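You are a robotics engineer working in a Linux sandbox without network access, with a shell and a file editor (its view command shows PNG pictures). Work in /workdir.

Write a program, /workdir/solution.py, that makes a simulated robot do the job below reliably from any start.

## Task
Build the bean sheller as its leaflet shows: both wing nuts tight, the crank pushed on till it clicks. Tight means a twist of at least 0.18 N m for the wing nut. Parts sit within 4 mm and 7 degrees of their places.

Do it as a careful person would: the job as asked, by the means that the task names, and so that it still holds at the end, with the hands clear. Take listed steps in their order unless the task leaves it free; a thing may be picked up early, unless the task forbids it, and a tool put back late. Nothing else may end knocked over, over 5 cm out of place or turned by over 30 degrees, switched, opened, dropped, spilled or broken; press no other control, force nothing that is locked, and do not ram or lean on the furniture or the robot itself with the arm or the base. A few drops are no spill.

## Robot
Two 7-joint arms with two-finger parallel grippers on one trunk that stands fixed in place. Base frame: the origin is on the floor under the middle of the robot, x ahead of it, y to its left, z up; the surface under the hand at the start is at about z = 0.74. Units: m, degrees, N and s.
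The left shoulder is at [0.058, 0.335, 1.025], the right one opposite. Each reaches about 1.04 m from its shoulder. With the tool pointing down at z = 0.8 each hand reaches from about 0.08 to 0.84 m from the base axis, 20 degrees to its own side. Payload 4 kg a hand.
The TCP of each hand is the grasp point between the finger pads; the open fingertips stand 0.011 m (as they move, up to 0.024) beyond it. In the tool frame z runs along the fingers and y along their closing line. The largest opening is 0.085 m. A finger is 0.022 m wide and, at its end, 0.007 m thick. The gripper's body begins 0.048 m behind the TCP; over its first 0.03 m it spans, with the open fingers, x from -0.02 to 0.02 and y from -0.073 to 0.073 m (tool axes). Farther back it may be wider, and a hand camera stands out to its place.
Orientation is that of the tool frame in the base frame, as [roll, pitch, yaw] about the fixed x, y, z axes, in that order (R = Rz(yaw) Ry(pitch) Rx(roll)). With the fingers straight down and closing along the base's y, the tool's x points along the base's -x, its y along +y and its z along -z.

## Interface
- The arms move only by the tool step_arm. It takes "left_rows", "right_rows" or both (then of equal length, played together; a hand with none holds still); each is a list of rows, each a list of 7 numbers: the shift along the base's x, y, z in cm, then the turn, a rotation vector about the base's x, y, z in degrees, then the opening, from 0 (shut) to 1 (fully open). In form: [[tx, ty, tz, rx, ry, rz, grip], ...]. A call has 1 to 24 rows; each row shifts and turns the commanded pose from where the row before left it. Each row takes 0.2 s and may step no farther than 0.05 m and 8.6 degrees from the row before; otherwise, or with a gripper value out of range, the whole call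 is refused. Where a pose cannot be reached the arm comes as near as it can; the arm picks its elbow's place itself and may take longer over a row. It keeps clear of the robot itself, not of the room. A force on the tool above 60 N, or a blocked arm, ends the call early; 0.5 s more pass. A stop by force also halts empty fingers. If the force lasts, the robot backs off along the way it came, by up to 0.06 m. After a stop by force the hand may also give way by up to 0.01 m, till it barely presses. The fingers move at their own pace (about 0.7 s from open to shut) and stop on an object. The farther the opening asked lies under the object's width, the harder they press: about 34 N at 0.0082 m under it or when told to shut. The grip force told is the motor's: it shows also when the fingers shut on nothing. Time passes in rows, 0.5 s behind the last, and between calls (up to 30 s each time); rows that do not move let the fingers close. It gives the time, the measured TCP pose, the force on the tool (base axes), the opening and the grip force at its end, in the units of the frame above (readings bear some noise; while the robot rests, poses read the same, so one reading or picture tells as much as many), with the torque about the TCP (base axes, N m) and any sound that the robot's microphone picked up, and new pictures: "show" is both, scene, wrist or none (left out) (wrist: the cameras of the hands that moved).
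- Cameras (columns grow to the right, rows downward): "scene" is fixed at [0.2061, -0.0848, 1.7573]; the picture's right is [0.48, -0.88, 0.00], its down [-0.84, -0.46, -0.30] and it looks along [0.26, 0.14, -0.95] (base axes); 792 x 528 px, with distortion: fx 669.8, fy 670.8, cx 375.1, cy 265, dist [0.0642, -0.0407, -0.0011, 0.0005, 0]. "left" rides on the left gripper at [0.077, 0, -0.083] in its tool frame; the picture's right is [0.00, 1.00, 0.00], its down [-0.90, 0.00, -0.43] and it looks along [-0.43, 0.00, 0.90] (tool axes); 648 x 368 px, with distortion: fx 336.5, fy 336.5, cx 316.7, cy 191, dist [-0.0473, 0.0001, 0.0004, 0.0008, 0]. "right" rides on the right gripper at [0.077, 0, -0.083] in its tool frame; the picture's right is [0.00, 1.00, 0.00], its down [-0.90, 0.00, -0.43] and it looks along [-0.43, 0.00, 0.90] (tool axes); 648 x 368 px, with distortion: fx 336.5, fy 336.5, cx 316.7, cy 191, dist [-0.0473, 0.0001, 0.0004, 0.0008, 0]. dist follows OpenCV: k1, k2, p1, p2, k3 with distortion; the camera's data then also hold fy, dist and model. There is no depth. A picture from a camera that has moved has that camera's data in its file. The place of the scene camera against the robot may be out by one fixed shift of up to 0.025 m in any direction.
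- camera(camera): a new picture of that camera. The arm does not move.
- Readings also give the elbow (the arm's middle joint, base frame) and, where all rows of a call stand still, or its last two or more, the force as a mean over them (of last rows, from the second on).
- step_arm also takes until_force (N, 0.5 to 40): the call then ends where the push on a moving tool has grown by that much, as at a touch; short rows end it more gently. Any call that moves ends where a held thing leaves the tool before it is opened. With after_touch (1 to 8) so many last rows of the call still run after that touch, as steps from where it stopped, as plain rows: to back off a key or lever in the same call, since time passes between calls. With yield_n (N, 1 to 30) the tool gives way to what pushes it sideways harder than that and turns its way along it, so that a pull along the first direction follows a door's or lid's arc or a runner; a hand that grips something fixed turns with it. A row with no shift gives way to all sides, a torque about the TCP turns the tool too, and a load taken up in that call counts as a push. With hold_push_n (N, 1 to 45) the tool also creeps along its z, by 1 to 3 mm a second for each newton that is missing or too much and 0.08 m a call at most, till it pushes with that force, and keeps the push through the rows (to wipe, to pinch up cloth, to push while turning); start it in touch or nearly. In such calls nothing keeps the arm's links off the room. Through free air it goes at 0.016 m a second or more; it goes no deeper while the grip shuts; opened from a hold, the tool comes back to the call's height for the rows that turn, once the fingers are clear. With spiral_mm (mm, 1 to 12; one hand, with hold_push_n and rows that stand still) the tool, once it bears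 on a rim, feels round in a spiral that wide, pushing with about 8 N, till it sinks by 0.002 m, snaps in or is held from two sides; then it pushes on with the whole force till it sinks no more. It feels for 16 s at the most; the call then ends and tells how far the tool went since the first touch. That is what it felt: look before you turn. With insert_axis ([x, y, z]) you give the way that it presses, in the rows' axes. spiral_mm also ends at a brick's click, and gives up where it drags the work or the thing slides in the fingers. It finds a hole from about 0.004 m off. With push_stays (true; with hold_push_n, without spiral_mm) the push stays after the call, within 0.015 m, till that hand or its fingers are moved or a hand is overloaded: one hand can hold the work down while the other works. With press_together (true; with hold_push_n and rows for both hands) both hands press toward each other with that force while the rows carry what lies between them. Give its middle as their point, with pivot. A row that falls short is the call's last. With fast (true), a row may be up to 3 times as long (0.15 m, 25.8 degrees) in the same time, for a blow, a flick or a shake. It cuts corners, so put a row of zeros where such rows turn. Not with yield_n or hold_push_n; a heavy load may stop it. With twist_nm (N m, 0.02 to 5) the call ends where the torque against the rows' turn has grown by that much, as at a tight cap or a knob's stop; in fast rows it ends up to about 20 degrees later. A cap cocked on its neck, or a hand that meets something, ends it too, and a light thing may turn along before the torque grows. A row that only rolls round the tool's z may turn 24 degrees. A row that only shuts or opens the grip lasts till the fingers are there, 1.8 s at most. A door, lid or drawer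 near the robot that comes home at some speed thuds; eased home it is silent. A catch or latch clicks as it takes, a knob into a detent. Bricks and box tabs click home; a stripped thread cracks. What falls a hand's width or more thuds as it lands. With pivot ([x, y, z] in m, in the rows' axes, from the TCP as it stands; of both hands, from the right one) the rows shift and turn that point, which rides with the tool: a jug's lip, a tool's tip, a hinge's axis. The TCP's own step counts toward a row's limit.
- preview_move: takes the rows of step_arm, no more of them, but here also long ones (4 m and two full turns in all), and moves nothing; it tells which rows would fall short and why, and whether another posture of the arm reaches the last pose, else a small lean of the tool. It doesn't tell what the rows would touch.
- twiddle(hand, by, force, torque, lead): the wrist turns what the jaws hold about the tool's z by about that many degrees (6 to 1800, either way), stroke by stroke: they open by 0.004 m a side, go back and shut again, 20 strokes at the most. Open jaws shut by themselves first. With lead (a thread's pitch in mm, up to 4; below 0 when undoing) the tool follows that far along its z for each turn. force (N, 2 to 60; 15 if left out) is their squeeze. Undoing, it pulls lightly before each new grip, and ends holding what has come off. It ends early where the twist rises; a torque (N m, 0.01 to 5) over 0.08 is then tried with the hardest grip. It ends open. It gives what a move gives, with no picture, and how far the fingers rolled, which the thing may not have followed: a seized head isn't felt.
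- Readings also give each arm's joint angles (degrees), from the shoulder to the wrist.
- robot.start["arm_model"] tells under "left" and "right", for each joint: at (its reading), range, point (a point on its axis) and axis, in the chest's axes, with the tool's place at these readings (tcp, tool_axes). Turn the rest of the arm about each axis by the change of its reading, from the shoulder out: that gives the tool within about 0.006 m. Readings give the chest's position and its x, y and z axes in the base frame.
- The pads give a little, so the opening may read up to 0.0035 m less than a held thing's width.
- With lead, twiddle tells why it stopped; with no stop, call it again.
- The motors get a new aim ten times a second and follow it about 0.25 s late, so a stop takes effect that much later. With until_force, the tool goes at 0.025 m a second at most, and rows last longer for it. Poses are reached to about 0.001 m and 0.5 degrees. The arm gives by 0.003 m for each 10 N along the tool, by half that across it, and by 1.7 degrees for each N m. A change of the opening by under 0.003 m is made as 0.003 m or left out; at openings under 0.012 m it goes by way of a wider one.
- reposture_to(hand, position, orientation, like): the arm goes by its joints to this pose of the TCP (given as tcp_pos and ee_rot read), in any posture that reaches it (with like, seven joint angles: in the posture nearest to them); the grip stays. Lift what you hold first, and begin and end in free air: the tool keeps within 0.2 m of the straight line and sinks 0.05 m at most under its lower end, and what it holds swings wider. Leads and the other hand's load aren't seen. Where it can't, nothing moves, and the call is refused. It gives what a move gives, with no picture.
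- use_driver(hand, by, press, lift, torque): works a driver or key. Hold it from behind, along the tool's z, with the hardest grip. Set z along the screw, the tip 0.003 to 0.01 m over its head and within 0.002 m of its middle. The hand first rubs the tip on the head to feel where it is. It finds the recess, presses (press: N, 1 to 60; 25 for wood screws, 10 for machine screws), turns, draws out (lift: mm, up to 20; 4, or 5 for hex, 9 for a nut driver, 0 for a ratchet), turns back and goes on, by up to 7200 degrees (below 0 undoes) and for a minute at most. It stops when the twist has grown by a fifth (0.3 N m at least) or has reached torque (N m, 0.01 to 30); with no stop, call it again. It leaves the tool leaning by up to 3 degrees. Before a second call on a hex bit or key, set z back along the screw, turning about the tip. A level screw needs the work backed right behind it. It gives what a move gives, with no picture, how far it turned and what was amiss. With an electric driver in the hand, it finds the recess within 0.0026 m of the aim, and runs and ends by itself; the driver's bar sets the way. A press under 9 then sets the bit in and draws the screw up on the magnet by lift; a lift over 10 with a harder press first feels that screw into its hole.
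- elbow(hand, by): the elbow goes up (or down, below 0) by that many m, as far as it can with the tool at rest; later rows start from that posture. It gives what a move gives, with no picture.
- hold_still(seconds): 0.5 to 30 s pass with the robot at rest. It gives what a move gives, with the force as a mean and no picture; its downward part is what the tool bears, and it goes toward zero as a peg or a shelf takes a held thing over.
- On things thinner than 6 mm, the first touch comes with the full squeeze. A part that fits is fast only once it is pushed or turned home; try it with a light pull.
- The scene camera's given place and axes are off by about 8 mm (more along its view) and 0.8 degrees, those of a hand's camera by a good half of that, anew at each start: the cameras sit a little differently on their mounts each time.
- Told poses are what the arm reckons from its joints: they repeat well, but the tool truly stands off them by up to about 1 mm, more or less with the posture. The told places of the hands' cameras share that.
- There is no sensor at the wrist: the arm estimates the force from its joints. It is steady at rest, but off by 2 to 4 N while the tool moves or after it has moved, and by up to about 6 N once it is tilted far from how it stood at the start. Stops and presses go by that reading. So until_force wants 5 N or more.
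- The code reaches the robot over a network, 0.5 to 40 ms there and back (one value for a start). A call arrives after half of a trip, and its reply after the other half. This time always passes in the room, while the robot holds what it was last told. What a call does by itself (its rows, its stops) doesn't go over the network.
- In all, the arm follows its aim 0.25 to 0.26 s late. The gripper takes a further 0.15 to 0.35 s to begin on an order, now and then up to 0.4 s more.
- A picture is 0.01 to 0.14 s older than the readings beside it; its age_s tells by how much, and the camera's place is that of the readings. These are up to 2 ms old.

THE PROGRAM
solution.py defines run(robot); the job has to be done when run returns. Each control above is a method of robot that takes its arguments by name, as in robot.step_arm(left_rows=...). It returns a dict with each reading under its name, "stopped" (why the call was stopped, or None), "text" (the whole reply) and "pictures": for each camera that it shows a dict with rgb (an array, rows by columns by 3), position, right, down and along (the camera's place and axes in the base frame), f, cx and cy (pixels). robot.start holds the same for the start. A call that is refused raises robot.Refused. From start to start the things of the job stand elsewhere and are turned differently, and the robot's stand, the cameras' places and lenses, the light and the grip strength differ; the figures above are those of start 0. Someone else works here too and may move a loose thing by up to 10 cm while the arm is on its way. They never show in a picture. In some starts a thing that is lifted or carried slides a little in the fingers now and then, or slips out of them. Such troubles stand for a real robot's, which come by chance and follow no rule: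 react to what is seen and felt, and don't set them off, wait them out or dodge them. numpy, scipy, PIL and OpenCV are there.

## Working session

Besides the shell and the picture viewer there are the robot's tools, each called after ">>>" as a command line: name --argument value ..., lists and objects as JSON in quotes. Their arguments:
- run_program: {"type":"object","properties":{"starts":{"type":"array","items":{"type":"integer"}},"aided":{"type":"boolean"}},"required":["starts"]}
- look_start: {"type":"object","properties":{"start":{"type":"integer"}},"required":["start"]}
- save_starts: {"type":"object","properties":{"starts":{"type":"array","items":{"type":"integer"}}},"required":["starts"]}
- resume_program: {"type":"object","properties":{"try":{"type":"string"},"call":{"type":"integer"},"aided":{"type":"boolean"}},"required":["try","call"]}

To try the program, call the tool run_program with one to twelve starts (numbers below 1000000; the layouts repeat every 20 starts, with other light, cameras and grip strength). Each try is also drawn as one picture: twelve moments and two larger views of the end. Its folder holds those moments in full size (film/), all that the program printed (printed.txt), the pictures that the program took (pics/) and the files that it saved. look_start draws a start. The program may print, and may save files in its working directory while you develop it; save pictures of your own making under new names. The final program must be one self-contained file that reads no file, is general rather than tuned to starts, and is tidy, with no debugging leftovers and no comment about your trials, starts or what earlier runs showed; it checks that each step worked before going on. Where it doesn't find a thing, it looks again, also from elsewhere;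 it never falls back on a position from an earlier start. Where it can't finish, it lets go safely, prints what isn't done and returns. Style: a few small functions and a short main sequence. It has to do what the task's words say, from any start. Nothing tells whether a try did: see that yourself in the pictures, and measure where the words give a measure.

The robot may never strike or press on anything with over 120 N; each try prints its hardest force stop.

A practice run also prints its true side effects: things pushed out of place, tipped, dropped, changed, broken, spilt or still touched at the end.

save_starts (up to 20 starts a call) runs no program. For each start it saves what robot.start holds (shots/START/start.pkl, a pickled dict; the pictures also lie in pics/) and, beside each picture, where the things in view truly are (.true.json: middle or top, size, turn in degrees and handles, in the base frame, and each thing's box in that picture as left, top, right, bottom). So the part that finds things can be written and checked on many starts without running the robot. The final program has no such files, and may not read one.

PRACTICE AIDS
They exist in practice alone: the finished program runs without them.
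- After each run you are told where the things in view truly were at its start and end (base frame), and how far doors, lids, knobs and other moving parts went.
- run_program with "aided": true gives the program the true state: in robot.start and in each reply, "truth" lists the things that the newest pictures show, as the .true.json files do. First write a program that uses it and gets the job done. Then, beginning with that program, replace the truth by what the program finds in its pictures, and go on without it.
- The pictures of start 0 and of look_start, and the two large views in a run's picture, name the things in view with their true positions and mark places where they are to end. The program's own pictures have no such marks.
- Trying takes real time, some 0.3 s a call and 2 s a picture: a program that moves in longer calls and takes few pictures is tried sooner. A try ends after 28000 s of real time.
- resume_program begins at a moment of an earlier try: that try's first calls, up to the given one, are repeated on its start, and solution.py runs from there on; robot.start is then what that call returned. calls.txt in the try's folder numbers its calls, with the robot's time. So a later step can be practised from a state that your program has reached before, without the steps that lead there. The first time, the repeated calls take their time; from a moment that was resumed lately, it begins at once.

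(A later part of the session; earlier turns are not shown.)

```bash
cd /workdir/dev; cat src/10_geom.py src/20_models.py src/30_view.py
```

```text
"""Builds the bean sheller. Lengths are in mm, angles in degrees, poses are 4 x 4 matrices in the bench's frame."""
import itertools
from collections import Counter, namedtuple
from contextlib import suppress
from functools import cache, cached_property

import cv2
import numpy as np
from scipy.spatial.transform import Rotation

X, Y, Z = np.eye(3)


# ---------------------------------------------------------------- poses and solids

def unit(v):
    return v / np.maximum(np.linalg.norm(v, axis=-1, keepdims=True), 1e-12)


def turn(axis, degrees):
    return cv2.Rodrigues(unit(np.asarray(axis, float)) * np.radians(degrees))[0]


def rotvec(R):
    return Rotation.from_matrix(R).as_rotvec()


def pose(p=(0, 0, 0), R=np.eye(3)):
    T = np.eye(4)
    T[:3, :3], T[:3, 3] = R, p
    return T


def inv(T):
    return pose(-T[:3, :3].T @ T[:3, 3], T[:3, :3].T)


def apply(T, points):
    return np.asarray(points, float) @ T[:3, :3].T + T[:3, 3]


def shifted(T, by):
    return pose(T[:3, 3] + by, T[:3, :3])


def backed(T, by):
    """The tool pose T drawn back along its fingers."""
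    return shifted(T, -by * T[:3, 2])


def twisted(T, twist):
    """T shifted by twist[:3] and turned about its own origin by the rotation vector twist[3:]."""
    return pose(T[:3, 3] + twist[:3], cv2.Rodrigues(np.asarray(twist[3:], float))[0] @ T[:3, :3])


def offset(A, B):
    """The twist that takes pose A to pose B."""
    return np.r_[B[:3, 3] - A[:3, 3], rotvec(B[:3, :3] @ A[:3, :3].T)]


def apart(A, B):
    twist = offset(A, B)
    return np.linalg.norm(twist[:3]), np.degrees(np.linalg.norm(twist[3:]))


class Prism:
    """A convex outline drawn out along one of the axes 0, 1, 2; the outline uses the two other axes in their order."""

    def __init__(self, outline, axis, low, high):
        outline = np.array(outline, float)
        self.n = n = len(outline)
        self.corners = np.concatenate([np.insert(outline, axis, level, axis=1) for level in (low, high)])
        along = np.eye(3)[axis]
        sides = unit(np.cross(np.roll(self.corners[:n], -1, 0) - self.corners[:n], along))
        sides *= np.sign(np.sum(sides * (self.corners[:n] - self.corners.mean(0)), 1))[:, None]
        self.normals = np.r_[sides, [-along, along]]
        self.levels = (self.corners @ self.normals.T).max(0)

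    def edges(self):
        """Each edge's ends, the normals of its two faces, and whether it only stands for a smooth surface."""
        n, c, m = self.n, self.corners, self.normals
        for i in range(n):
            j = (i + 1) % n
            yield c[i], c[j], m[i], m[n], False
            yield c[n + i], c[n + j], m[i], m[n + 1], False
            yield c[i], c[n + i], m[i - 1 if i else n - 1], m[i], m[i - 1 if i else n - 1] @ m[i] > 0.9


def box(x0, x1, y0, y1, z0, z1):
    (x0, x1), (y0, y1), (z0, z1) = sorted((x0, x1)), sorted((y0, y1)), sorted((z0, z1))
    return Prism([(x0, y0), (x1, y0), (x1, y1), (x0, y1)], 2, z0, z1)


def circle(radius, centre=(0, 0), n=20):
    angles = np.arange(n) * 2 * np.pi / n
    return np.c_[np.cos(angles), np.sin(angles)] * radius * 1.006 + centre


def rod(radius, axis, low, high, centre=(0, 0)):
    return Prism(circle(radius, centre), axis, min(low, high), max(low, high))


def fence(x, y, wall, z0, z1, at=(0, 0)):
    """Four walls round an opening of half sizes x and y."""
    u, v = at
    return [piece for s in (-1, 1) for piece in (box(u + s * x, u + s * (x + wall), v - y - wall, v + y + wall, z0, z1),
                                                  box(u - x, u + x, v + s * y, v + s * (y + wall), z0, z1))]


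def hole(radius, axis, level, facing, centre=(0, 0)):
    """The rim of a bore in a face, as edges that are only drawn."""
    rim = np.insert(circle(radius, centre), axis, level, axis=1)
    return [(a, b, np.eye(3)[axis] * facing, np.eye(3)[axis] * facing, False) for a, b in zip(rim, np.roll(rim, -1, 0))]


class Shape:
    """A union of prisms, with points sampled along its true edges."""

    def __init__(self, pieces, marks=(), spacing=1.5):
        self.pieces, self.marks, self.spacing = pieces, marks, spacing
        self.normals = np.concatenate([p.normals for p in pieces]).astype(np.float32)
        self.levels = np.concatenate([p.levels for p in pieces]).astype(np.float32)
        self.first = np.cumsum([0] + [len(p.levels) for p in pieces[:-1]])
        self.corners = np.concatenate([p.corners for p in pieces])
        self.starts = np.cumsum([len(p.corners) for p in pieces[:-1]], dtype=int)
        self.low, self.high = self.corners.min(0), self.corners.max(0)
        self.centre = (self.low + self.high) / 2
        self.radius = np.linalg.norm(self.corners - self.centre, axis=1).max()

    def distance(self, points):
        """A lower bound of each point's distance from the surface; below 0 inside."""
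        heights = self.normals @ points.T.astype(np.float32) - self.levels[:, None]
        return np.min([h.max(0) for h in np.split(heights, self.first[1:])], axis=0)

    def hides(self, points, eye):
        """Which points this shape hides from the eye."""
        points = points.astype(np.float32)
        slack = (self.levels - np.float32(0.12))[:, None] - self.normals @ points.T
        rate = self.normals @ (eye.astype(np.float32) - points).T
        t = slack / np.where(np.abs(rate) < 1e-6, np.float32(1e-6), rate)
        enter, leave = np.where(rate <= -1e-6, t, 0), np.where(rate <= -1e-6, 1, t)
        pieces = zip(np.split(enter, self.first[1:]), np.split(leave, self.first[1:]))
        return np.any([a.max(0) < b.min(0) for a, b in pieces], axis=0)

    def _sampled(self, edges):
        rows = []
        for a, b, m1, m2, smooth in edges:
            count = max(1, round(np.linalg.norm(b - a) / self.spacing))
            rows += [np.r_[a + (b - a) * (i + 0.5) / count, unit(b - a), m1, m2, smooth] for i in range(count)]
        return np.array(rows).reshape(-1, 13)

    @cached_property
    def lines(self):
        """Rows of point, tangent, both face normals and a smoothness flag; seams and buried edges are left out."""
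        rows = self._sampled(edge for piece in self.pieces for edge in piece.edges())
        u = rows[:, 6:9]
        v = np.cross(rows[:, 3:6], u)
        angles = np.radians(np.arange(22.5, 360, 45))
        inside = sum(self.distance(rows[:, :3] + 0.2 * (u * np.cos(a) + v * np.sin(a))) < 0 for a in angles)
        keep = np.where(rows[:, 12] > 0, inside <= 5, (inside != 4) & (inside < 8))
        return np.r_[rows[keep], self._sampled(self.marks)]

    @cached_property
    def probes(self):
        """Points along all edges, close enough together to notice a collision."""
        ends = [(a, b) for piece in self.pieces for a, b, *_ in piece.edges()]
        return np.concatenate([np.linspace(a, b, 1 + int(np.linalg.norm(b - a) / (2.5 * self.spacing)), endpoint=False)
                               for a, b in ends] + [self.corners])

    def nearest(self, points, limit):
        """The least distance of the points from the shape, up to the limit."""
        points = points[np.all((points > self.low - limit) & (points < self.high + limit), axis=1)]
        return min(limit, self.distance(points).min()) if len(points) else limit


def clearance(movers, solids, limit):
    """The least gap between two lists of (shape, pose), up to the limit."""
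    for (a, Ta), (b, Tb) in itertools.product(movers, solids):
        T = inv(Tb) @ Ta
        centre, extent = apply(T, a.centre), np.abs(T[:3, :3]) @ (a.high - a.centre) + limit
        if limit > 0 and np.all((centre + extent > b.low) & (centre - extent < b.high)):
            limit = a.nearest(apply(inv(T), b.probes), b.nearest(apply(T, a.probes), limit))
    return limit


# ---------------------------------------------------------------- the bench, the hand and the parts
# The bench's frame has its origin on top of the sheller's base, midway between the side frames.

BOTH = (-1, 1)
FIRST_GUESS = (530, 0, 766)
TABLE, MAT = -26, -14
MAT_X, MAT_Y = (-214, 123), (-403, 432.5)
STUDS = [(20, 62), (-20, -62)]
STUD_TOP = 139.5


def rounded(u0, u1, v0, v1, radius):
    corners = [(u1 - radius, v1 - radius), (u0 + radius, v1 - radius), (u0 + radius, v0 + radius), (u1 - radius, v0 + radius)]
    return [(u + radius * np.cos(a), v + radius * np.sin(a))
            for k, (u, v) in enumerate(corners) for a in np.radians(90 * k + np.arange(11.25, 90, 22.5))]


BASE = Shape([Prism(rounded(-74.3, 101, MAT, 0, 2), 1, -82.7, 122.9), Prism(rounded(-83.9, 124.1, MAT, 0, 2), 0, -73.1, 99.8),
              *(rod(2.7, 2, 0, STUD_TOP, at) for at in STUDS), *(rod(2.5, 2, 0, 12.7, (-x, y)) for x, y in STUDS),
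              *fence(22.8, 10.9, 3.8, 0, 11.3, (0, 103.9)), *fence(29.9, 46.2, 3.4, 0, 5.3, (64.4, 0)),
              *fence(7.6, 7.6, 4, 0, 17.3, (-51.9, 0))], spacing=2.5)
BOARD = Shape([box(-254, 530, -700, 700, TABLE - 40, TABLE), box(*MAT_X, *MAT_Y, TABLE, MAT)], spacing=4)
STANDS = Shape([*(box(x + s * 4.7, x + s * 10.3, y - 4, y + 4, MAT, 8) for x in (-25, -95) for y in (233, 357) for s in BOTH),
                *(box(-200, -140, y - 4, y + 4, MAT, -6) for y in (255, 335)),
                *fence(22.7, 10.7, 4, MAT, -5, (70, 317)), *fence(7.6, 7.6, 4, MAT, 3, (70, 395))])
ROOM = Shape([box(-900, 600, -900, -700, -700, 1200), box(-900, 130, -700, -630, 390, 430),
              box(530, 700, -900, 900, -700, 1200), box(460, 530, -500, 900, 390, 430)], spacing=40)
SHEET = Shape([Prism([(0, 0), (1, 0), (140.5, 262), (139.5, 262)], 1, -210, 210), box(1, 185, -210, 210, 0, 1)], spacing=6)
EASEL = Shape([Prism([(0, 0), (185, 0), (185, 5), (143, 263), (139, 263)], 1, -210, 210)], spacing=4)
HALO = Shape([box(-120, 120, -120, 120, -150, 0)], spacing=40)
UNSEEN = Shape([box(-250, 260, -480, 480, TABLE, STUD_TOP)], spacing=100)

DOWN = np.diag([-1.0, 1, -1])
WIDEST = 85
CAMERA = pose((77, 0, -83), turn(Y, -25.52) @ np.array([Y, -X, Z]).T)
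HAND = Shape([Prism([(-25, -48), (25, -48), (43, -80), (43, -102), (-43, -102), (-43, -80)], 0, -20, 20), rod(39, 2, -215, -98),
              Prism([(87, -81), (98, -105), (75, -116), (63, -92)], 1, -13, 13), box(35, 70, -7, 7, -126, -102),
              box(-56, -31, -17, 17, -121, -82), box(35, 79, -47, 47, -170, -134)], spacing=2.5)


def tip_reach(opening):
    """How far the fingertips stand beyond the TCP."""
    return np.sqrt(57.15 ** 2 - (37.6 - (WIDEST - opening) / 2) ** 2) - 32.3


@cache
def pads(opening):
    tip = tip_reach(opening)
    outline = [(-10.85, tip - 37.2), (10.85, tip - 37.2), (10.85, tip - 3), (7.85, tip), (-7.85, tip), (-10.85, tip - 3)]
    return Shape([Prism(outline, 1, *sorted((s * opening / 2, s * (opening / 2 + 6.7)))) for s in BOTH], spacing=1)


OPEN_PADS = [Shape([pad], [(*(np.array([10.85, s * 43.95, z]) for z in (-26, 8)), X, X, False)], 1) for pad, s in zip(pads(WIDEST).pieces, BOTH)]


@cache
def fingers(opening):
    tip, y = tip_reach(opening), opening / 2
    links = [(y + 1, tip - 38), (y + 14, tip - 38), (y + 33, tip - 45), (63 + y / 4, -68), (63 + y / 4, -92), (7, -82)]
    return Shape([*pads(opening).pieces, *(box(-7.5, 7.5, s * (y + 7), s * (y + 13.5), tip - 40, tip - 6) for s in BOTH),
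                  *(Prism([(s * u, v) for u, v in links], 0, -18, 18) for s in BOTH)], spacing=1.2)


def bearing(height, groove_below, groove_above, *more):
    return Shape([box(-4.5, 4.5, -12, 12, groove_below, height - groove_above), *more,
                  *(box(s * 4.5, s * 10.1, -12, 12, 0, height) for s in BOTH),
                  *(box(s * 10.1, s * 13.9, t * 8.8, t * 12, 0, height) for s in BOTH for t in BOTH)], spacing=1.2)


def roller(shaft_end):
    return Shape([rod(15, 1, -32, 32), rod(4, 1, shaft_end, 102), rod(16.2, 1, 92, 100),
                  *(rod(6.8, 1, s * 45.5, s * 49) for s in BOTH)], spacing=2)


def bores(radius, height, centres):
    return [edge for at in centres for edge in hole(radius, 2, 0, -1, at) + hole(radius, 2, height, 1, at)]


def half_turns(*axes):
    turns = [pose()]
    for axis, centre in axes:
        turns += [pose(centre) @ pose(R=turn(axis, 180)) @ pose(-np.array(centre)) @ T for T in turns]
    return turns


class Kind:
    """A sort of part.

    tint, tinted: its colour and the pieces that have it.   rests: which way may be up when it lies loose.
    grips: (point, closing axis, width, cost).   flips, round_about: the turns that leave it as it is.
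    perch: how high above the mat its stand holds it.   fall: how far above its seat it may be let go.
    """

    def __init__(self, name, shape, tint, rests, grips, flips=(pose(),), round_about=None, tinted=slice(None), perch=0, fall=0):
        self.name, self.shape, self.tint, self.rests, self.grips = name, shape, tint, unit(np.array(rests, float)), grips
        self.flips, self.round_about, self.patch, self.perch, self.fall = flips, round_about, Shape(shape.pieces[tinted]), perch, fall
        rolls = [pose()] if round_about is None else [pose(R=turn(round_about, a)) for a in range(0, 360, 30)]
        self.alike = [flip @ roll for flip in flips for roll in rolls]


HALF_TURN = half_turns((Z, (0, 0, 0)))
FRAME = Kind("side frame",
             Shape([*(box(s * 11, s * 30, -8, 8, *z) for z in ((117, 118), (0, 117)) for s in BOTH), box(-11, 11, -8, 8, 0, 40)],
                   bores(3.6, 118, [(-20, 0), (20, 0)]), 2), "steel", [Z],
             [((0, 0, 100), X, 60, 0), ((0, 0, 60), X, 60, 2), ((20, 0, 90), Y, 16, 6), ((15, 0, 25), Y, 16, 6)], HALF_TURN, tinted=slice(2))
BRASS = Kind("brass bearing", bearing(16, 0, 4), "yellow", [Z, -Z, X, Y],
             [((0, 0, 10), Y, 24, 0), ((0, 0, 8), X, 28, 6), ((0, 0, 8), Z, 16, 6)], HALF_TURN, fall=36)
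WHITE = Kind("white bearing", bearing(31, 4, 4), "white", [Z, X, Y],
             [((0, 0, 20), Y, 24, 0), ((0, 0, 15.5), X, 28, 6), ((0, 0, 15.5), Z, 31, 6)],
             half_turns((Z, (0, 0, 0)), (X, (0, 0, 15.5))), fall=24)
BLACK = Kind("black bearing", bearing(13, 4, 0, rod(2.7, 2, 13, 24)), "black", [Z, X, Y, X - Z, 1.2 * Y - Z],
             [((0, 0, 9), Y, 24, 0), ((0, 0, 7), X, 28, 6)], HALF_TURN, fall=16)
BUFFER = Kind("red buffer", Shape([rod(8.2, 2, 0, 16)], bores(3.5, 16, [(0, 0)]), 1.2), "red", [Z, X],
              [((0, 0, 16.5), X, 16, 0), ((0, 0, 8), X, 16, 1)], half_turns((X, (0, 0, 8))), Z, fall=8)
BLACK_ROLLER = Kind("black roller", roller(-78), "black", [Z], [((0, 6, 0), X, 30, 0)], round_about=Y, tinted=slice(1), perch=4)
WHITE_ROLLER = Kind("white roller", roller(-100), "white", [Z], [((0, 6, 0), X, 30, 0)], round_about=Y, tinted=slice(1), perch=4)
PAN = Kind("pod pan", Shape([Prism(rounded(-27, 27, -45, 45, 5), 2, 0, 1), *(box(s * 25.8, s * 27, -41, 41, 1, 26) for s in BOTH),
                             *(box(-23, 23, s * 43.8, s * 45, 1, 26) for s in BOTH)], spacing=2), "steel", [Z],
           [((0, 0, 14), X, 54, 0), ((26.4, 0, 14), X, 1, 1), ((0, 44.4, 14), Y, 1, 3)], HALF_TURN)
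CHUTE = Kind("feed chute", Shape([box(-28, 30, -28, 28, 53, 55.5), box(-28, -25.5, -25.5, 25.5, 55.5, 62),
                                  *(box(-28, 30, s * 25.5, s * 28, 55.5, 69) for s in BOTH), box(-7, 7, -7, 7, 0, 53)], spacing=2),
             "yellow", [Z, *(axis * s + 0.4 * Z for axis in (X, Y) for s in BOTH)],
             [((0, 0, 62), Y, 56, 0), ((-12, 0, 62), Y, 56, 1), ((0, 0, 28), X, 14, 6), ((0, 0, 28), Y, 14, 6)], tinted=slice(4))
PLATE = Kind("top plate", Shape([box(-28, 28, -74, 74, 0, 8)], bores(3.75, 8, STUDS), 2), "green", [Z], [((0, 0, 6), X, 56, 0)], HALF_TURN,
             perch=9)
NUT = Kind("wing nut", Shape([rod(7.2, 2, 0, 10), *(Prism([(s * 6, 0.5), (s * 16.8, 7), (s * 18, 19.5), (s * 11, 19), (s * 6, 9.5)], 1, -1.4, 1.4)
                                                     for s in BOTH)], bores(2.9, 10, [(0, 0)]), 1),
           "steel", [Y, Y - 0.6 * Z, Z], [((0, 0, 15), X, 35, 0), ((0, 0, 9.4), Z, 19, 8)], HALF_TURN)
GUARD = Kind("gear guard", Shape([box(-22, 22, -9.5, 9.5, 0, 12), box(-22, 22, 7.5, 9.5, 12, 111), box(-22, 22, -16.5, 7.5, 109, 111),
                                  *(box(s * 20, s * 22, -16.5, 7.5, 41, 109) for s in BOTH)], spacing=2),
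             "red", [Z, X, -X, Y, -Y], [((0, -2, 98), X, 44, 0), *(((s * 14, -3.5, 103), Y, 26, 6) for s in BOTH)])
CRANK = Kind("crank", Shape([rod(9.8, 1, -22, 0), box(-55, 0, -22, -16, -6.5, 6.5), rod(10, 1, -58, -22, (-50, 0))], hole(4.1, 1, 0, 1)),
             "green", [Z, -Z], [((0, -2, 0), X, 20, 0)], tinted=slice(2))
KIT = [PLATE, GUARD, CHUTE, CRANK, WHITE_ROLLER, BLACK_ROLLER, PAN, FRAME, FRAME, BUFFER, BUFFER, BRASS, BRASS, BLACK, BLACK, WHITE, WHITE, NUT, NUT]
LEAFLET = Kind("leaflet", SHEET, "steel", [Z], [])


# ---------------------------------------------------------------- pictures and edge fitting

DIRECTIONS = np.array([(np.cos(a), np.sin(a)) for a in np.arange(8) * np.pi / 8], np.float32)


class View:
    """One picture of a hand camera, freed of lens distortion, with the poses of the camera and of the tool."""

    def __init__(self, picture, tool, mount, opening):
        self.tool, self.mount, self.fingers = tool, mount, fingers(round(opening))
        self.K = np.array([[picture["f"], 0, picture["cx"]], [0, picture.get("fy", picture["f"]), picture["cy"]], [0, 0, 1]])
        self.height, self.width = picture["rgb"].shape[:2]
        dist = np.array(picture.get("dist", np.zeros(5)), float)
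        maps = cv2.initUndistortRectifyMap(self.K, dist, None, self.K, (self.width, self.height), cv2.CV_32FC1)
        self.rgb = cv2.remap(np.ascontiguousarray(picture["rgb"]), *maps, cv2.INTER_CUBIC, borderMode=cv2.BORDER_REPLICATE)

    @property
    def camera(self):
        return self.tool @ self.mount

    @property
    def blockers(self):
        return [(self.fingers, self.tool)]

    @cached_property
    def contrast(self):
        """Brightness and two colour differences, on a scale where shade counts about as much as light."""
        r, g, b = cv2.split(np.sqrt(cv2.GaussianBlur(self.rgb.astype(np.float32), (0, 0), 0.6) + 8) * 20)
        colour = cv2.GaussianBlur(cv2.merge([(r - g) * 1.6, ((r + g) / 2 - b) * 1.4]), (0, 0), 0.5)
        return np.dstack([(r + g + b) / 3, colour])

    @cached_property
    def edge_maps(self):
        """For each of the directions, how much more than its surroundings each pixel looks like an edge across it."""
        gx, gy = (cv2.Sobel(self.contrast, cv2.CV_32F, *order, scale=1 / 8) for order in ((1, 0), (0, 1)))
        xx, xy, yy = (np.einsum("ijk,ijk->ij", a, b) for a, b in ((gx, gx), (gx, gy), (gy, gy)))
        total = xx + yy + 1e-6
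        strength = total / (total + 3 + 4 * np.median(total))
        maps = [((xx * c * c + 2 * xy * c * s + yy * s * s) / total) ** 4 * strength for c, s in DIRECTIONS]
        return np.array([cv2.GaussianBlur(m, (0, 0), 0.8) - 0.6 * cv2.blur(m, (13, 13)) for m in maps])

    @cached_property
    def tints(self):
        """How much each pixel has each tint, from -1 to 1, judged against the bare wood round it."""
        plain = self.outline([(BOARD, pose())]) > self.outline([(BASE, pose()), (EASEL, pose((150, -20, TABLE))), *self.blockers])
        r, g, b = cv2.split(np.log(cv2.GaussianBlur(self.rgb.astype(np.float32), (0, 0), 0.8) + 6))
        colour = cv2.merge([r - g, g - b, (r + g + b) / 3])
        small, plain = colour[2::4, 2::4], plain[2::4, 2::4]
        wood = np.median(small[plain], axis=0) if plain.sum() > 200 else np.float32([0.12, 0.15, 4.8])
        for _ in range(4):
            bare = plain & (np.abs(small - wood)[..., :2].sum(2) < 0.12)
            change = cv2.GaussianBlur(np.dstack([small - wood, np.ones_like(small[..., 0])]) * bare[..., None], (0, 0), 6)
            wood = wood + change[..., :3] / (change[..., 3:] + 0.1)
        red, yellow, light = cv2.split(colour - cv2.resize(wood, (self.width, self.height)))
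        grey = np.minimum((-red - yellow - 0.14) / 0.08, (red + 0.38) / 0.08)
        tints = {"red": (red - 0.3) / 0.15, "green": (-red - 0.35) / 0.1, "yellow": (yellow - 0.17) / 0.1, "steel": grey,
                 "white": np.minimum(grey, light / 0.15), "black": np.minimum(grey, (-light - 0.1) / 0.15)}
        return {name: np.clip(value, -1, 1) for name, value in tints.items()}

    def outline(self, solids):
        """A mask of the pixels that the solids cover."""
        mask = np.zeros((self.height, self.width), np.uint8)
        for shape, T in solids:
            ahead = apply(inv(self.camera) @ T, shape.corners)[:, 2] > 10
            pixels = np.clip(self.project(apply(T, shape.corners)) * 16, -2 ** 18, 2 ** 18).astype(np.int32)
            for corners, front in zip(np.split(pixels, shape.starts), np.split(ahead, shape.starts)):
                if front.any():
                    cv2.fillConvexPoly(mask, cv2.convexHull(corners[front]), 1, shift=4)
        return mask

    def gather(self, maps, layers, points, shifts):
        """The values of the maps' layers at the points: a row for each point and a column for each shift of it."""
        q, moves = apply(inv(self.camera), points).astype(np.float32), (shifts @ self.camera[:3, :3]).astype(np.float32)
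        depth = np.maximum(q[:, 2:] + moves[:, 2], 1)
        u, v = ((q[:, k:k + 1] + moves[:, k]) / depth * float(self.K[k, k]) + float(self.K[k, 2]) for k in (0, 1))
        v = np.clip(v, 0, self.height - 1) + np.float32(layers * self.height).reshape(-1, 1)
        return cv2.remap(maps.reshape(-1, self.width), u, v, cv2.INTER_LINEAR) if len(points) else u

    def project(self, points):
        q = apply(inv(self.camera), points)
        return q[..., :2] / np.maximum(q[..., 2:], 1) * np.diag(self.K)[:2] + self.K[:2, 2]

    def rays(self, pixels):
        flat = (np.asarray(pixels, float) - self.K[:2, 2]) / np.diag(self.K)[:2]
        return unit(np.insert(flat, 2, 1, axis=-1) @ self.camera[:3, :3].T)

    def on_level(self, pixels, z):
        eye, rays = self.camera[:3, 3], self.rays(pixels)
        return eye + rays * ((z - eye[2]) / np.minimum(rays[..., 2:], -1e-3))

    def covers(self, pixels, margin=4):
        return np.all((pixels > margin) & (pixels < (self.width - 1 - margin, self.height - 1 - margin)), axis=-1)

    def edge_points(self, shape, T, others=(), crude=False):
        """The points and tangents of the shape's edges that this view should show."""
        eye = self.camera[:3, 3]
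        local_eye, rows = apply(inv(T), eye), shape.lines
        facing = np.einsum("nkj,nj->nk", rows[:, 6:12].reshape(-1, 2, 3), unit(local_eye - rows[:, :3]))
        rows = rows[np.where(rows[:, 12] > 0, facing[:, 0] * facing[:, 1] < 0, facing.max(1) > 0.05)]
        rows = rows[self.covers(self.project(apply(T, rows[:, :3])))]
        rows = rows[~shape.hides(rows[:, :3], local_eye)]
        points, tangents = apply(T, rows[:, :3]), rows[:, 3:6] @ T[:3, :3].T
        for other, place in [] if crude else [*others, *self.blockers]:
            sight, centre = unit(points - eye), apply(place, other.centre) - eye
            near = np.flatnonzero(np.linalg.norm(np.cross(sight, centre), axis=1) < other.radius)
            hidden = near[other.hides(apply(inv(place), points[near]), apply(inv(place), eye))]
            points, tangents = np.delete(points, hidden, 0), np.delete(tangents, hidden, 0)
        return points, tangents

    def shows(self, shape, T, others):
        """Whether most of the shape would be in plain sight at T."""
        whole = self.covers(self.project(apply(T, shape.corners))).all()
        return whole and len(self.edge_points(shape, T, others)[0]) > 0.7 * len(self.edge_points(shape, T, crude=True)[0])

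    def across(self, points, tangents):
        """Pixels, edge normals in the picture, and the gradients of the pixel offset along these by the points."""
        pixels = self.project(points)
        along = unit(self.project(points + 0.1 * tangents) - pixels)
        normals = np.c_[-along[:, 1], along[:, 0]]
        q = apply(inv(self.camera), points)
        scaled = normals * np.diag(self.K)[:2] / q[:, 2:]
        return pixels, normals, np.c_[scaled, -np.sum(scaled * q[:, :2], 1) / q[:, 2]] @ self.camera[:3, :3].T

    def shift_scores(self, points, tangents, reach):
        """How well these edges lie on the picture's, for each shift in the picture by up to so many pixels."""
        pixels, normals, _ = self.across(points, tangents)
        padded, total = np.pad(self.edge_maps, ((0, 0), (reach, reach), (reach, reach))), np.zeros((2 * reach + 1,) * 2)
        for (x, y), direction in zip(np.round(pixels).astype(int), np.abs(normals @ DIRECTIONS.T).argmax(1)):
            total += padded[direction, y:y + 2 * reach + 1, x:x + 2 * reach + 1]
        return total

    def find_edges(self, pixels, normals, reach):
        """How far along each normal the best edge lies (pixels), and its strength from 0 to 1."""
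        steps = np.arange(-reach - 1, reach + 1.01, 0.5)
        grid = (pixels[:, None] + normals[:, None] * steps[:, None]).astype(np.float32)
        side = np.c_[normals[:, 1], -normals[:, 0]][:, None].astype(np.float32)
        profile = sum(cv2.remap(self.contrast, grid + side * s, None, cv2.INTER_LINEAR, borderMode=cv2.BORDER_REPLICATE)
                      for s in (-1, 0, 1)) / 3
        slope = np.linalg.norm(profile[:, 2:] - profile[:, :-2], axis=2)
        before, here, after = slope[:, :-2], slope[:, 1:-1], slope[:, 2:]
        strength = here ** 2 / (here ** 2 + 6 ** 2) * ((here >= before) & (here >= after))
        i = np.arange(len(pixels)), np.argmax(strength * np.exp(-0.5 * (steps[2:-2] / (0.7 * reach)) ** 2), axis=1)
        bend = np.minimum(before[i] - 2 * here[i] + after[i], -1e-6)
        return steps[2:-2][i[1]] + np.clip(0.25 * (before[i] - after[i]) / bend, -0.25, 0.25), strength[i]


def edge_terms(view, points, tangents, reach):
    """Points, gradients, pixel offsets and robust weights of the edges found near the given ones."""
    if not len(points):
        return points, points, np.zeros(0), np.zeros(0)
    pixels, normals, gradients = view.across(points, tangents)
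    offsets, strength = view.find_edges(pixels, normals, reach)
    return points, gradients, offsets, strength / (1 + (offsets / (0.4 * reach)) ** 2) ** 2


def twist_rows(points, gradients, origin):
    return np.c_[gradients, np.cross(points - origin, gradients)]


def spread(mm, degrees):
    """The stiffness of a prior with these standard deviations (one, or one for each axis)."""
    return 1 / np.r_[np.broadcast_to(mm, 3), np.radians(np.broadcast_to(degrees, 3))] ** 2


def fit(shape, T, views, others=(), reaches=(6, 6, 4, 4, 3, 2, 2, 2), prior=spread(30, 60), pivot=np.zeros(3)):
    """The pose near T at which the shape's edges lie on those in the views, and the share of them that do."""
    anchor = T = T @ pose(pivot)
    for k, reach in enumerate(reaches):
        if k % 2 == 0:
            seen, seen_at = [view.edge_points(shape, T @ pose(-pivot), others) for view in views], T
        moved = T @ inv(seen_at)
        terms = [edge_terms(view, apply(moved, p), t @ moved[:3, :3].T, reach) for view, (p, t) in zip(views, seen)]
        points, gradients, offsets, weights = map(np.concatenate, zip(*terms))
        J = twist_rows(points, gradients, T[:3, 3])
        JW = J.T * weights * 0.5
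        T = twisted(T, np.linalg.solve(JW @ J + np.diag(prior), JW @ offsets + prior * offset(T, anchor)))
    return T @ pose(-pivot), weights.sum() / (len(weights) + 10)


def shift_terms(views, shape, poses, reach):
    """Like edge_terms for each view, but from the one shift in the picture that suits all these views best."""
    edges = [view.edge_points(shape, T) for view, T in zip(views, poses)]
    scores = sum(view.shift_scores(*seen, reach) for view, seen in zip(views, edges))
    shift = np.array(np.unravel_index(scores.argmax(), scores.shape))[::-1] - reach
    across = [view.across(*seen) for view, seen in zip(views, edges)]
    return [(points, gradients, normals @ shift, np.full(len(points), 0.3)) for (points, _), (_, normals, gradients) in zip(edges, across)]


def calibrate(T, views, reaches=(40, 12, 8, 6, 5, 4, 4, 3, 3, 3, 2, 2, 2, 2)):
    """Fits the base, near T, together with the mount of the camera that took the views; corrects that mount in place."""
    mount, anchor, nominal = views[0].mount, T, views[0].mount.copy()
    stiffness = np.r_[spread((30, 30, 5), (0.05, 0.05, 5)), spread(5, 0.6)]
    for reach in reaches:
        if reach > 6:
            base = [shift_terms([view], BASE, [T], reach)[0] for view in views]
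            tips = [shift_terms(views, pad, [view.tool for view in views], reach) for pad in OPEN_PADS]
        else:
            base = [edge_terms(view, *view.edge_points(BASE, T), reach) for view in views]
            tips = [[edge_terms(view, *view.edge_points(pad, view.tool), reach) for view in views] for pad in OPEN_PADS]
        H, g = np.diag(stiffness), stiffness * np.r_[offset(T, anchor), offset(mount, nominal)]
        for terms in [base, *tips]:
            for view, (points, gradients, offsets, weights) in zip(views, terms):
                by_camera = twist_rows(points, gradients, view.camera[:3, 3]) @ np.kron(np.eye(2), view.tool[:3, :3])
                J = np.c_[twist_rows(points, gradients, T[:3, 3]) * (terms is base), -by_camera]
                JW = J.T * weights * (0.2 if terms is base else 0.4 / len(views))
                H, g = H + JW @ J, g + JW @ offsets
        step = np.linalg.solve(H, g)
        T, mount[:] = twisted(T, step[:6]), twisted(mount, step[6:])
    return T, np.concatenate([weights for *_, weights in base]).mean()
```

```bash
cd /workdir/dev; cat src/35_find.py src/40_kin.py src/50_arm.py
```

```text
# ---------------------------------------------------------------- finding parts

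def grid(*spans):
    return np.stack(np.meshgrid(*spans, indexing="ij"), -1).reshape(-1, len(spans))


def smooth(image, sigma):
    for _ in range(2):
        image = cv2.blur(image, (1 + 2 * round(1.2 * sigma),) * 2)
    return image


def mat_depth(points):
    """How far inside the mat's rim the points lie, along x and along y."""
    return np.minimum(points[..., :2] - (MAT_X[0], MAT_Y[0]), (MAT_X[1], MAT_Y[1]) - points[..., :2])


def upright(up):
    """The least turn that takes this direction to the vertical."""
    return turn(np.cross(up, Z) + 1e-9 * X, np.degrees(np.arccos(np.clip(up[2], -1, 1))))


def resting(kind, R, point, level):
    """The pose with the middle of the tinted pieces over the point and the lowest corner on the level."""
    return pose(np.r_[(point - R @ kind.patch.centre)[:2], level - (kind.shape.corners @ R[2]).min()], R)


def resting_poses(kind, point):
    """Each way that the part may lie near the point: flat (with its levels) or leaning on the mat's rim."""
    depth, reach = mat_depth(point), min(kind.shape.radius, 30)
    levels = [TABLE] * int(depth.min() < reach) + sorted({MAT, MAT + kind.perch}) * int(depth.min() > -reach)
    levels += [0] * int(BASE.distance(np.r_[point[:2], -1][None])[0] < 0)
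    rim = np.eye(3)[depth.argmin()] * np.sign(point[depth.argmin()])
    leans = [turn(np.cross(Z, rim), np.degrees(np.arctan(9 / kind.shape.radius)))] * int(abs(depth.min()) < 0.8 * kind.shape.radius)
    for up in kind.rests:
        period = 360 / sum(T[:3, :3] @ up @ up > 0.99 for T in kind.alike)
        for yaw in np.linspace(0, period, round(period / np.clip(280 / kind.shape.radius, 5, 15)), endpoint=False):
            R = turn(Z, yaw) @ upright(up)
            yield resting(kind, R, point, 0), levels, False
            yield from ((resting(kind, lean @ R, point, 0), [TABLE + 1], True) for lean in leans)


FLAT, LEANING, ANYHOW = spread((10, 10, 0.5), (0.7, 0.7, 20)), spread((10, 10, 3), (8, 8, 20)), spread(10, 15)


class Search:
    """Looks for one kind of part in some views, leaving out what known things cover."""

    def __init__(self, kind, views, known):
        self.kind, self.views, self.known, self.maps = kind, views, known, {}
        self.free = [1 - cv2.dilate(view.outline(known + view.blockers), np.ones((3, 3), np.uint8)) for view in views]
        for free in self.free:
            free[[0, -1]] = 0
        self.tint = [view.tints[kind.tint] * free for view, free in zip(views, self.free)]

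    def edges(self, k, sigma):
        if (k, sigma) not in self.maps:
            layers = np.array([smooth(layer, sigma) for layer in self.views[k].edge_maps])
            self.maps[k, sigma] = (layers * (1 + sigma / 2) - 0.08) * self.free[k]
        return self.maps[k, sigma]

    def seeds(self, middle, reach):
        """Points within reach of the middle that have the part's tint in all views, the likeliest first."""
        kind, size = self.kind, np.prod(self.kind.patch.high - self.kind.patch.low) ** (1 / 3)
        heights = {round(apply(resting(kind, upright(up), X, level), kind.patch.centre)[2] / 10) * 10
                   for up in kind.rests for level in (TABLE, MAT + kind.perch)}
        cells = grid(*(np.arange(-r, r + 1, 5.0) + m for m, r in zip(middle, reach)), sorted(heights))
        votes, seen = np.zeros(len(cells)), np.full(len(cells), 0.7)
        for view, tint, free in zip(self.views, self.tint, self.free):
            pixels = view.project(cells)
            inside = view.covers(pixels)
            x, y = pixels[inside].astype(int).T
            blur = 0.25 * size * view.K[0, 0] / (view.camera[2, 3] + 40)
            free = np.float32(free * view.outline([(BOARD, pose())]))
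            tinted = np.maximum(tint, 0)
            core, halo, weight, edgy = (smooth(image, blur * k)[y, x]
                                        for image, k in ((tinted * free, 1), (tinted, 3), (free, 1), (view.edge_maps.max(0), 2)))
            votes[inside] += np.sqrt(np.maximum(core - 0.8 * halo, 0) * np.clip(edgy / 0.1, 0, 1))
            seen[inside] += weight * 0.8 + 0.2
        votes /= seen
        while votes.max() > 0.2:
            seed = peak = cells[votes.argmax()]
            for _ in range(3):
                near = np.linalg.norm(cells - seed, axis=1) < kind.patch.radius
                seed = np.average(cells[near], axis=0, weights=votes[near] ** 4)
            votes[np.linalg.norm((cells - peak)[:, :2], axis=1) < 0.7 * size + 8] = 0
            yield seed

    def best_views(self, point, count=4):
        """The indices of the views that show the point most freely and closely."""
        near = point + grid((-1, 0, 1), (-1, 0, 1), (0,)) * 0.6 * self.kind.patch.radius
        worth = [view.gather(np.float32(free), np.zeros(9), near, np.zeros((1, 3))).mean() ** 2 / np.linalg.norm(view.camera[:3, 3] - point)
                 for view, free in zip(self.views, self.free)]
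        return [k for k in np.argsort(worth)[::-1][:count] if worth[k] > 0.15 * max(worth)]

    def evidence(self, T, chosen, shifts=np.zeros((1, 3)), most=400, blur=0):
        """For each shift of T, the sums of the edges' and the tint's evidence; and the most that either could be."""
        sums, full, centre = np.zeros((2, len(shifts))), np.full(2, 1e-6), apply(T, self.kind.patch.centre)
        for k in chosen:
            view = self.views[k]
            scale = view.K[0, 0] / np.linalg.norm(view.camera[:3, 3] - centre)
            points, tangents = view.edge_points(self.kind.shape, T, crude=True)
            step = 1 + len(points) // most
            directions = np.abs(view.across(points[::step], tangents[::step])[1] @ DIRECTIONS.T).argmax(1)
            sums[0] += view.gather(self.edges(k, round(blur * 336 / (view.camera[2, 3] + 40))), directions, points[::step], shifts).sum(0) * step * self.kind.shape.spacing * scale
            stride = max(2, round(scale * self.kind.patch.radius / (0.4 * np.sqrt(most))))
            inside = view.on_level(np.argwhere(view.outline([(self.kind.patch, T)])[::stride, ::stride])[:, ::-1] * stride, centre[2])
            sums[1] += view.gather(self.tint[k], np.zeros(len(inside)), inside, shifts).sum(0) * stride ** 2 / scale / 16
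            full += len(points) * self.kind.shape.spacing * scale, len(inside) * stride ** 2 / scale / 16
        return sums, full

    def place(self, seed, reach=None):
        """The pose near the seed that suits the views best, its score, and how well edges and tint agree with it."""
        kind, chosen = self.kind, self.best_views(seed)
        span = np.arange(-1, 1.01, 1 / 7) * (reach or np.clip(0.5 * kind.shape.radius, 10, 24))
        trials = []
        for T, levels, leaning in resting_poses(kind, seed):
            shifts = grid(levels, span, span)[:, ::-1]
            scores = self.evidence(T, chosen[:3], shifts, 120, 0.3 * (span[1] - span[0]))[0].sum(0)
            trials += [(row.max(), shifted(T, moves[row.argmax()]), leaning)
                       for row, moves in zip(np.split(scores, len(levels)), np.split(shifts, len(levels)))]
        results = [self.settle(T, chosen, LEANING if leaning else FLAT) for _, T, leaning in sorted(trials, key=lambda trial: -trial[0])[:8]]
        best = max(results, key=lambda result: result[0])
        return max(best, self.settle(best[1], chosen, ANYHOW), key=lambda result: result[0])

    def settle(self, T, chosen, prior):
        T = fit(self.kind.shape, T, [self.views[k] for k in chosen], self.known, (6, 4, 3, 3, 2, 2), prior)[0]
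        sums, full = self.evidence(T, chosen)
        return sums.sum() * (1 if prior is FLAT else 0.95), T, sums[:, 0] / full


def find_leaflet(views):
    """The leaflet's pose and the share of its edges that the views bear out."""
    search, fits = Search(LEAFLET, views, [(BASE, pose())]), []
    trials = [pose((170, 20, TABLE), turn(Z, yaw)) for yaw in range(-14, 15, 2)]
    shifts = grid(np.arange(-120, 121, 4), np.arange(-51, 52, 3), [0])[:, (1, 0, 2)]
    scores = np.array([search.evidence(T, range(len(views)), shifts, 150, 1.5)[0].T @ (1, 0.2) for T in trials])
    for _ in range(8):
        k, i = np.unravel_index(scores.argmax(), scores.shape)
        fits.append(fit(SHEET, shifted(trials[k], shifts[i]), views, prior=spread((10, 10, 0.3), (0.1, 1, 5))))
        scores[:, np.abs(shifts[:, 1] - shifts[i, 1]) < 9] = -np.inf
    return max(fits, key=lambda result: result[1])


# ---------------------------------------------------------------- arm kinematics

SWINGS = np.arange(-84, 85, 6)


def spin(axis, angles):
    """Rotation matrices about the axis 1 (y) or 2 (z) for an array of angles in radians."""
    i, j = (2, 0) if axis == 1 else (0, 1)
    R = np.zeros(np.shape(angles) + (3, 3))
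    R[..., axis, axis], R[..., i, i], R[..., j, j] = 1, np.cos(angles), np.cos(angles)
    R[..., j, i], R[..., i, j] = np.sin(angles), -np.sin(angles)
    return R


class Chain:
    """An arm with a ball shoulder, an elbow and a ball wrist, taken from the robot's own description.

    frame is the pose of the robot's base on the bench, as this arm reckons it.
    """

    def __init__(self, model, chest):
        T, points, axes = pose(np.array(chest) * 1000), [], []
        for angle, point, axis in zip(model["at"], np.array(model["point"]) * 1000, model["axis"]):
            points.append(apply(T, point))
            axes.append(T[:3, :3] @ axis)
            T = T @ pose(point - turn(axis, -angle) @ point, turn(axis, -angle))
        self.points, self.axes = np.array(points), np.round(axes)
        self.home = T @ pose(np.array(model["tcp"]) * 1000, Rotation.from_matrix(np.array(model["tool_axes"]).T).as_matrix())
        self.limits, self.signs = np.array(model["range"]), self.axes.sum(1)
        self.shoulder = np.r_[points[0][:2], points[1][2]]
        self.upper, self.fore, self.hand = np.diff([points[1][2], points[3][2], points[5][2], self.home[2, 3]])
        self.frame = pose(-np.array(FIRST_GUESS))

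    def forward(self, joints):
        """The tool's pose, and a point on each joint's axis with that axis."""
        T, points, axes = self.frame, [], []
        for angle, point, axis in zip(joints, self.points, self.axes):
            points.append(apply(T, point))
            axes.append(T[:3, :3] @ axis)
            R = turn(axis, angle)
            T = T @ pose(point - R @ point, R)
        return T @ self.home, np.array(points), np.array(axes)

    def follow(self, joints, target, steps=4):
        """The joint angles at the target, reached with the least joint motion."""
        for k in range(steps + 2):
            T, points, axes = self.forward(joints)
            J = np.r_[np.cross(axes, T[:3, 3] - points).T / 1000, axes.T]
            twist = offset(T, target) * np.repeat([0.001, 1], 3) / max(1, steps - k)
            joints = joints + np.degrees(J.T @ np.linalg.solve(J @ J.T + 1e-5 * np.eye(6), twist))
        return joints

    def postures(self, T):
        """Rough joint angles and elbow places that bring the tool to T, for a fixed fan of elbow swings; None out of reach."""
        T = inv(self.frame) @ T
        span = T[:3, 3] - self.hand * T[:3, 2] - self.shoulder
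        length = np.linalg.norm(span)
        along = (length ** 2 + self.upper ** 2 - self.fore ** 2) / (2 * length)
        if abs(along) >= self.upper:
            return None
        side = unit(np.cross(Z, span))
        swing = np.radians(SWINGS)[:, None]
        upper = unit(span) * along + np.sqrt(self.upper ** 2 - along ** 2) * (np.cos(swing) * np.cross(unit(span), side) + np.sin(swing) * side)

        def aim(v):
            return np.arctan2(v[:, 1], v[:, 0]), np.arccos(np.clip(unit(v)[:, 2], -1, 1))

        a1, a2 = aim(upper)
        R = spin(2, a1) @ spin(1, a2)
        a3, a4 = aim(np.einsum("nji,nj->ni", R, span - upper))
        R = (R @ spin(2, a3) @ spin(1, a4)).transpose(0, 2, 1) @ T[:3, :3] @ self.home[:3, :3].T
        a5, a6 = aim(R[:, :, 2])
        q = np.degrees([a1, a2, a3, a4, a5, a6, np.arctan2(R[:, 2, 1], -R[:, 2, 0])]).T
        q = np.r_[q, q * (1, -1, 1, 1, 1, 1, 1) + (180, 0, 180, 0, 0, 0, 0)]
        q = np.r_[q, q * (1, 1, 1, 1, 1, -1, 1) + (0, 0, 0, 0, 180, 0, 180)]
        return (q * self.signs + 180) % 360 - 180, apply(self.frame, self.shoulder + np.tile(upper, (4, 1)))

    def slack(self, joints):
        """How far the joint nearest to an end of its range is from it."""
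        return np.minimum(joints - self.limits[:, 0], self.limits[:, 1] - joints).min(-1)


# ---------------------------------------------------------------- moving an arm

class Snag(Exception):
    """A step did not work."""


def hand_at(T, opening):
    return [(fingers(round(opening)), T), (HAND, T)]


def links(shoulder, elbows, wrist, tool):
    """Points along the upper arm, the forearm and the wrist, for each elbow place."""
    t = np.linspace(0, 1, 6)[1:, None, None]
    return np.concatenate([shoulder + t * (elbows - shoulder), elbows + t * (wrist - elbows),
                           wrist + t[:2] * (tool - wrist) + 0 * elbows])


class Arm:
    """One arm with its hand and camera. While it has a load, hold is that part's pose in the tool's frame."""

    def __init__(self, bench, name):
        self.bench, self.robot, self.name = bench, bench.robot, name
        self.side = 1 if name == "left" else -1
        self.chain = Chain(bench.robot.start["arm_model"][name], bench.robot.start["chest position"])
        self.mount, self.opening, self.load, self.hold = CAMERA.copy(), WIDEST, None, None

    def read(self, what):
        return np.array(self.bench.reading[f"{self.name}_{what}"])

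    @property
    def tool(self):
        return self.chain.frame @ pose(self.read("tcp_pos") * 1000, Rotation.from_euler("xyz", self.read("ee_rot"), degrees=True).as_matrix())

    @property
    def joints(self):
        return self.read("joint angles")

    @property
    def width(self):
        return float(self.read("gripper_width")) * 1000

    @property
    def force(self):
        return self.chain.frame[:3, :3] @ self.read("ft_force")

    @property
    def other(self):
        return next(arm for arm in self.bench.arms if arm is not self)

    @property
    def home(self):
        return self.chain.frame @ pose((330, self.side * 370, 1080), turn(Z, -self.side * 20) @ DOWN)

    def body(self, T):
        """The hand, with what it holds, at the tool pose T."""
        return hand_at(T, self.width) + ([(self.load.kind.shape, T @ self.hold)] if self.load else [])

    def look(self):
        return View(self.robot.camera(camera=self.name)["pictures"][self.name], self.tool, self.mount, self.width)

    def play(self, twists, **options):
        """Plays a row for each twist; tells why it was stopped, if it was."""
        to_base = self.chain.frame[:3, :3].T
        rows = [np.r_[to_base @ twist[:3] / 10, np.degrees(to_base @ twist[3:]), self.opening / WIDEST].tolist() for twist in twists]
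        for first in range(0, len(rows), 24):
            self.bench.reading = self.robot.step_arm(**{f"{self.name}_rows": rows[first:first + 24]}, **options)
            if self.bench.reading["stopped"]:
                return self.bench.reading["stopped"]
        return None

    def step(self, target, mm=40, degrees=8, **options):
        """Goes straight to the target by at most so much a row; tells why it was stopped, if it was."""
        distance, angle = apart(self.tool, target)
        count = int(np.ceil(max(distance / mm, angle / degrees, 1)))
        return self.play([offset(self.tool, target) / count] * count + [np.zeros(6)], **options)

    def move(self, target, mm=30, **options):
        if stopped := self.step(target, mm, **options):
            raise Snag(stopped)
        if apart(self.tool, target)[0] > 6:
            raise Snag(f"the {self.name} hand fell short")

    def settle(self, target):
        """Takes up what the joints' play has left of the way to the target."""
        for _ in range(4):
            if np.any(np.array(apart(self.tool, target)) > (0.2, 0.15)):
                self.move(target)

    def grip(self, opening):
        self.opening = float(np.clip(opening, 0, WIDEST))
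        self.play([np.zeros(6)])

    def reposture(self, target, joints, splits=3):
        T = inv(self.chain.frame) @ target
        try:
            self.bench.reading = self.robot.reposture_to(hand=self.name, position=(T[:3, 3] / 1000).tolist(), like=joints.tolist(),
                                                         orientation=Rotation.from_matrix(T[:3, :3]).as_euler("xyz", degrees=True).tolist())
        except self.robot.Refused as refusal:
            if not splits:
                raise Snag(str(refusal)) from None
            halfway = (self.joints + joints) / 2
            self.reposture(self.chain.forward(halfway)[0], halfway, splits - 1)
            return self.reposture(target, joints, splits - 1)
        if self.bench.reading["stopped"]:
            raise Snag(self.bench.reading["stopped"])

    def link_room(self, elbows, T):
        """The gap between the arm's links and the room or the other arm at its home, for each elbow place."""
        points = links(apply(self.chain.frame, self.chain.shoulder), elbows, backed(T, self.chain.hand)[:3, 3], T[:3, 3])
        other = np.array([backed(self.other.home, by)[:3, 3] for by in range(0, 401, 80)])
        gaps = [np.linalg.norm(points[:, :, None] - other, axis=3).min(2) - 70]
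        gaps += [shape.distance(apply(inv(place), points.reshape(-1, 3))).reshape(points.shape[:2]) for shape, place in self.bench.large()]
        return np.min(gaps, axis=(0, 1)) - 65

    def reach(self, poses):
        """The cost of the best posture that serves for all these poses, and its joint angles at the first of them."""
        cost, first = np.tile((SWINGS / 50) ** 2, 4), None
        for T in poses:
            if (fan := self.chain.postures(T)) is None:
                return np.inf, None
            q, elbows = fan
            first = q if first is None else first
            margins = np.c_[(self.chain.slack(q) - 5) / 20, (q[:, 3] - 16) / 25, (np.abs(q[:, 5]) - 8) / 20, self.link_room(elbows, T) / 40]
            cost = cost + (4 * np.maximum(0, 1 - margins) ** 2).sum(1) / len(poses)
            cost[(margins.min(1) < 0) | (np.abs(q - first).max(1) > 120)] = np.inf
        cost = cost + np.abs(first - self.joints) @ (1, 1, 1, 1, 2, 2, 0.5) / 400
        return cost.min(), first[np.argmin(cost)] if np.isfinite(cost.min()) else None

    def clear_swing(self, start, end, solids, gap):
        """Whether the hand and the links stay clear while the joints turn evenly from start to end."""
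        for joints in np.linspace(start, end, 3 + int(np.abs(end - start).max() / 3))[1:-1]:
            T, points, _ = self.chain.forward(joints)
            if clearance(self.body(T), solids, gap) < gap or self.link_room(points[3:4], T)[0] < -10:
                return False
        return True

    def raised(self, T, joints, solids):
        """Poses above T that are well clear of the solids, with their heights and joint angles; drawn in where out of reach."""
        start = T
        for height in (0, 25, 50, 80, 115, 155, 200, 250):
            T = shifted(T, Z * (start[2, 3] + height - T[2, 3]))
            span = backed(T, self.chain.hand)[:3, 3] - apply(self.chain.frame, self.chain.shoulder)
            T = shifted(T, -unit(span * (1, 1, 0)) * max(0, np.linalg.norm(span) - 0.987 * (self.chain.upper + self.chain.fore)) * (height > 25))
            joints, gap = self.chain.follow(joints, T), clearance(self.body(T), solids, 14)
            if self.chain.slack(joints) < 2 or apart(self.chain.forward(joints)[0], T)[0] > 1 or (height and gap < -1.5):
                return
            if gap >= 14:
                yield height, T, joints

    def route(self, target, joints):
        """The lowest clear way to the target: up, across by the joints, down; above all loose parts if it can be."""
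        solids = self.bench.solids()
        ways = sorted(itertools.product(self.raised(self.tool, self.joints, solids), self.raised(target, joints, solids)),
                      key=lambda way: way[0][0] + way[1][0] + max(way[0][0], way[1][0]))
        for obstacles in (self.bench.halos() + solids, solids):
            for (_, up, q0), (_, over, q1) in ways:
                if self.clear_swing(q0, q1, obstacles, 13):
                    return up, over, q1
        return None

    def travel(self, target, joints=None):
        joints = self.reach([target])[1] if joints is None else joints
        if joints is None or not (way := self.route(target, joints)):
            raise Snag(f"no clear way for the {self.name} hand")
        up, over, joints = way
        if apart(target, self.home)[0] > 1:
            self.other.park()
        if apart(self.tool, up)[0] > 1:
            self.move(up)
        self.reposture(over, joints)
        if apart(self.tool, target)[0] > 3:
            self.move(target)

    def look_at(self, point, distance, yaw=0, lean=0):
        """A view of the point from about that distance and side, or as near to that as the arm can get."""
        changes = itertools.product((0, 40, -40, 90), (0, 20, -20, 45, -45), (0, -12, 12, -25))
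        for further, swung, leant in sorted(changes, key=lambda c: abs(c[0]) / 2 + abs(c[1]) + 1.5 * abs(c[2])):
            R = turn(Z, yaw + swung) @ turn(Y, lean + leant) @ DOWN
            T = pose(point - R @ (CAMERA[:3, 3] + (distance + further) * unit(np.array([-0.33, 0, 0.94]))), R)
            cost, joints = self.reach([T])
            if cost < 7 and clearance(self.body(T), self.bench.solids(), 15) >= 15 and self.route(T, joints):
                self.travel(T, joints)
                return self.look()
        raise Snag(f"the {self.name} hand cannot get a view")

    def park(self):
        if apart(self.tool, self.home)[0] > 8:
            self.travel(self.home)
```

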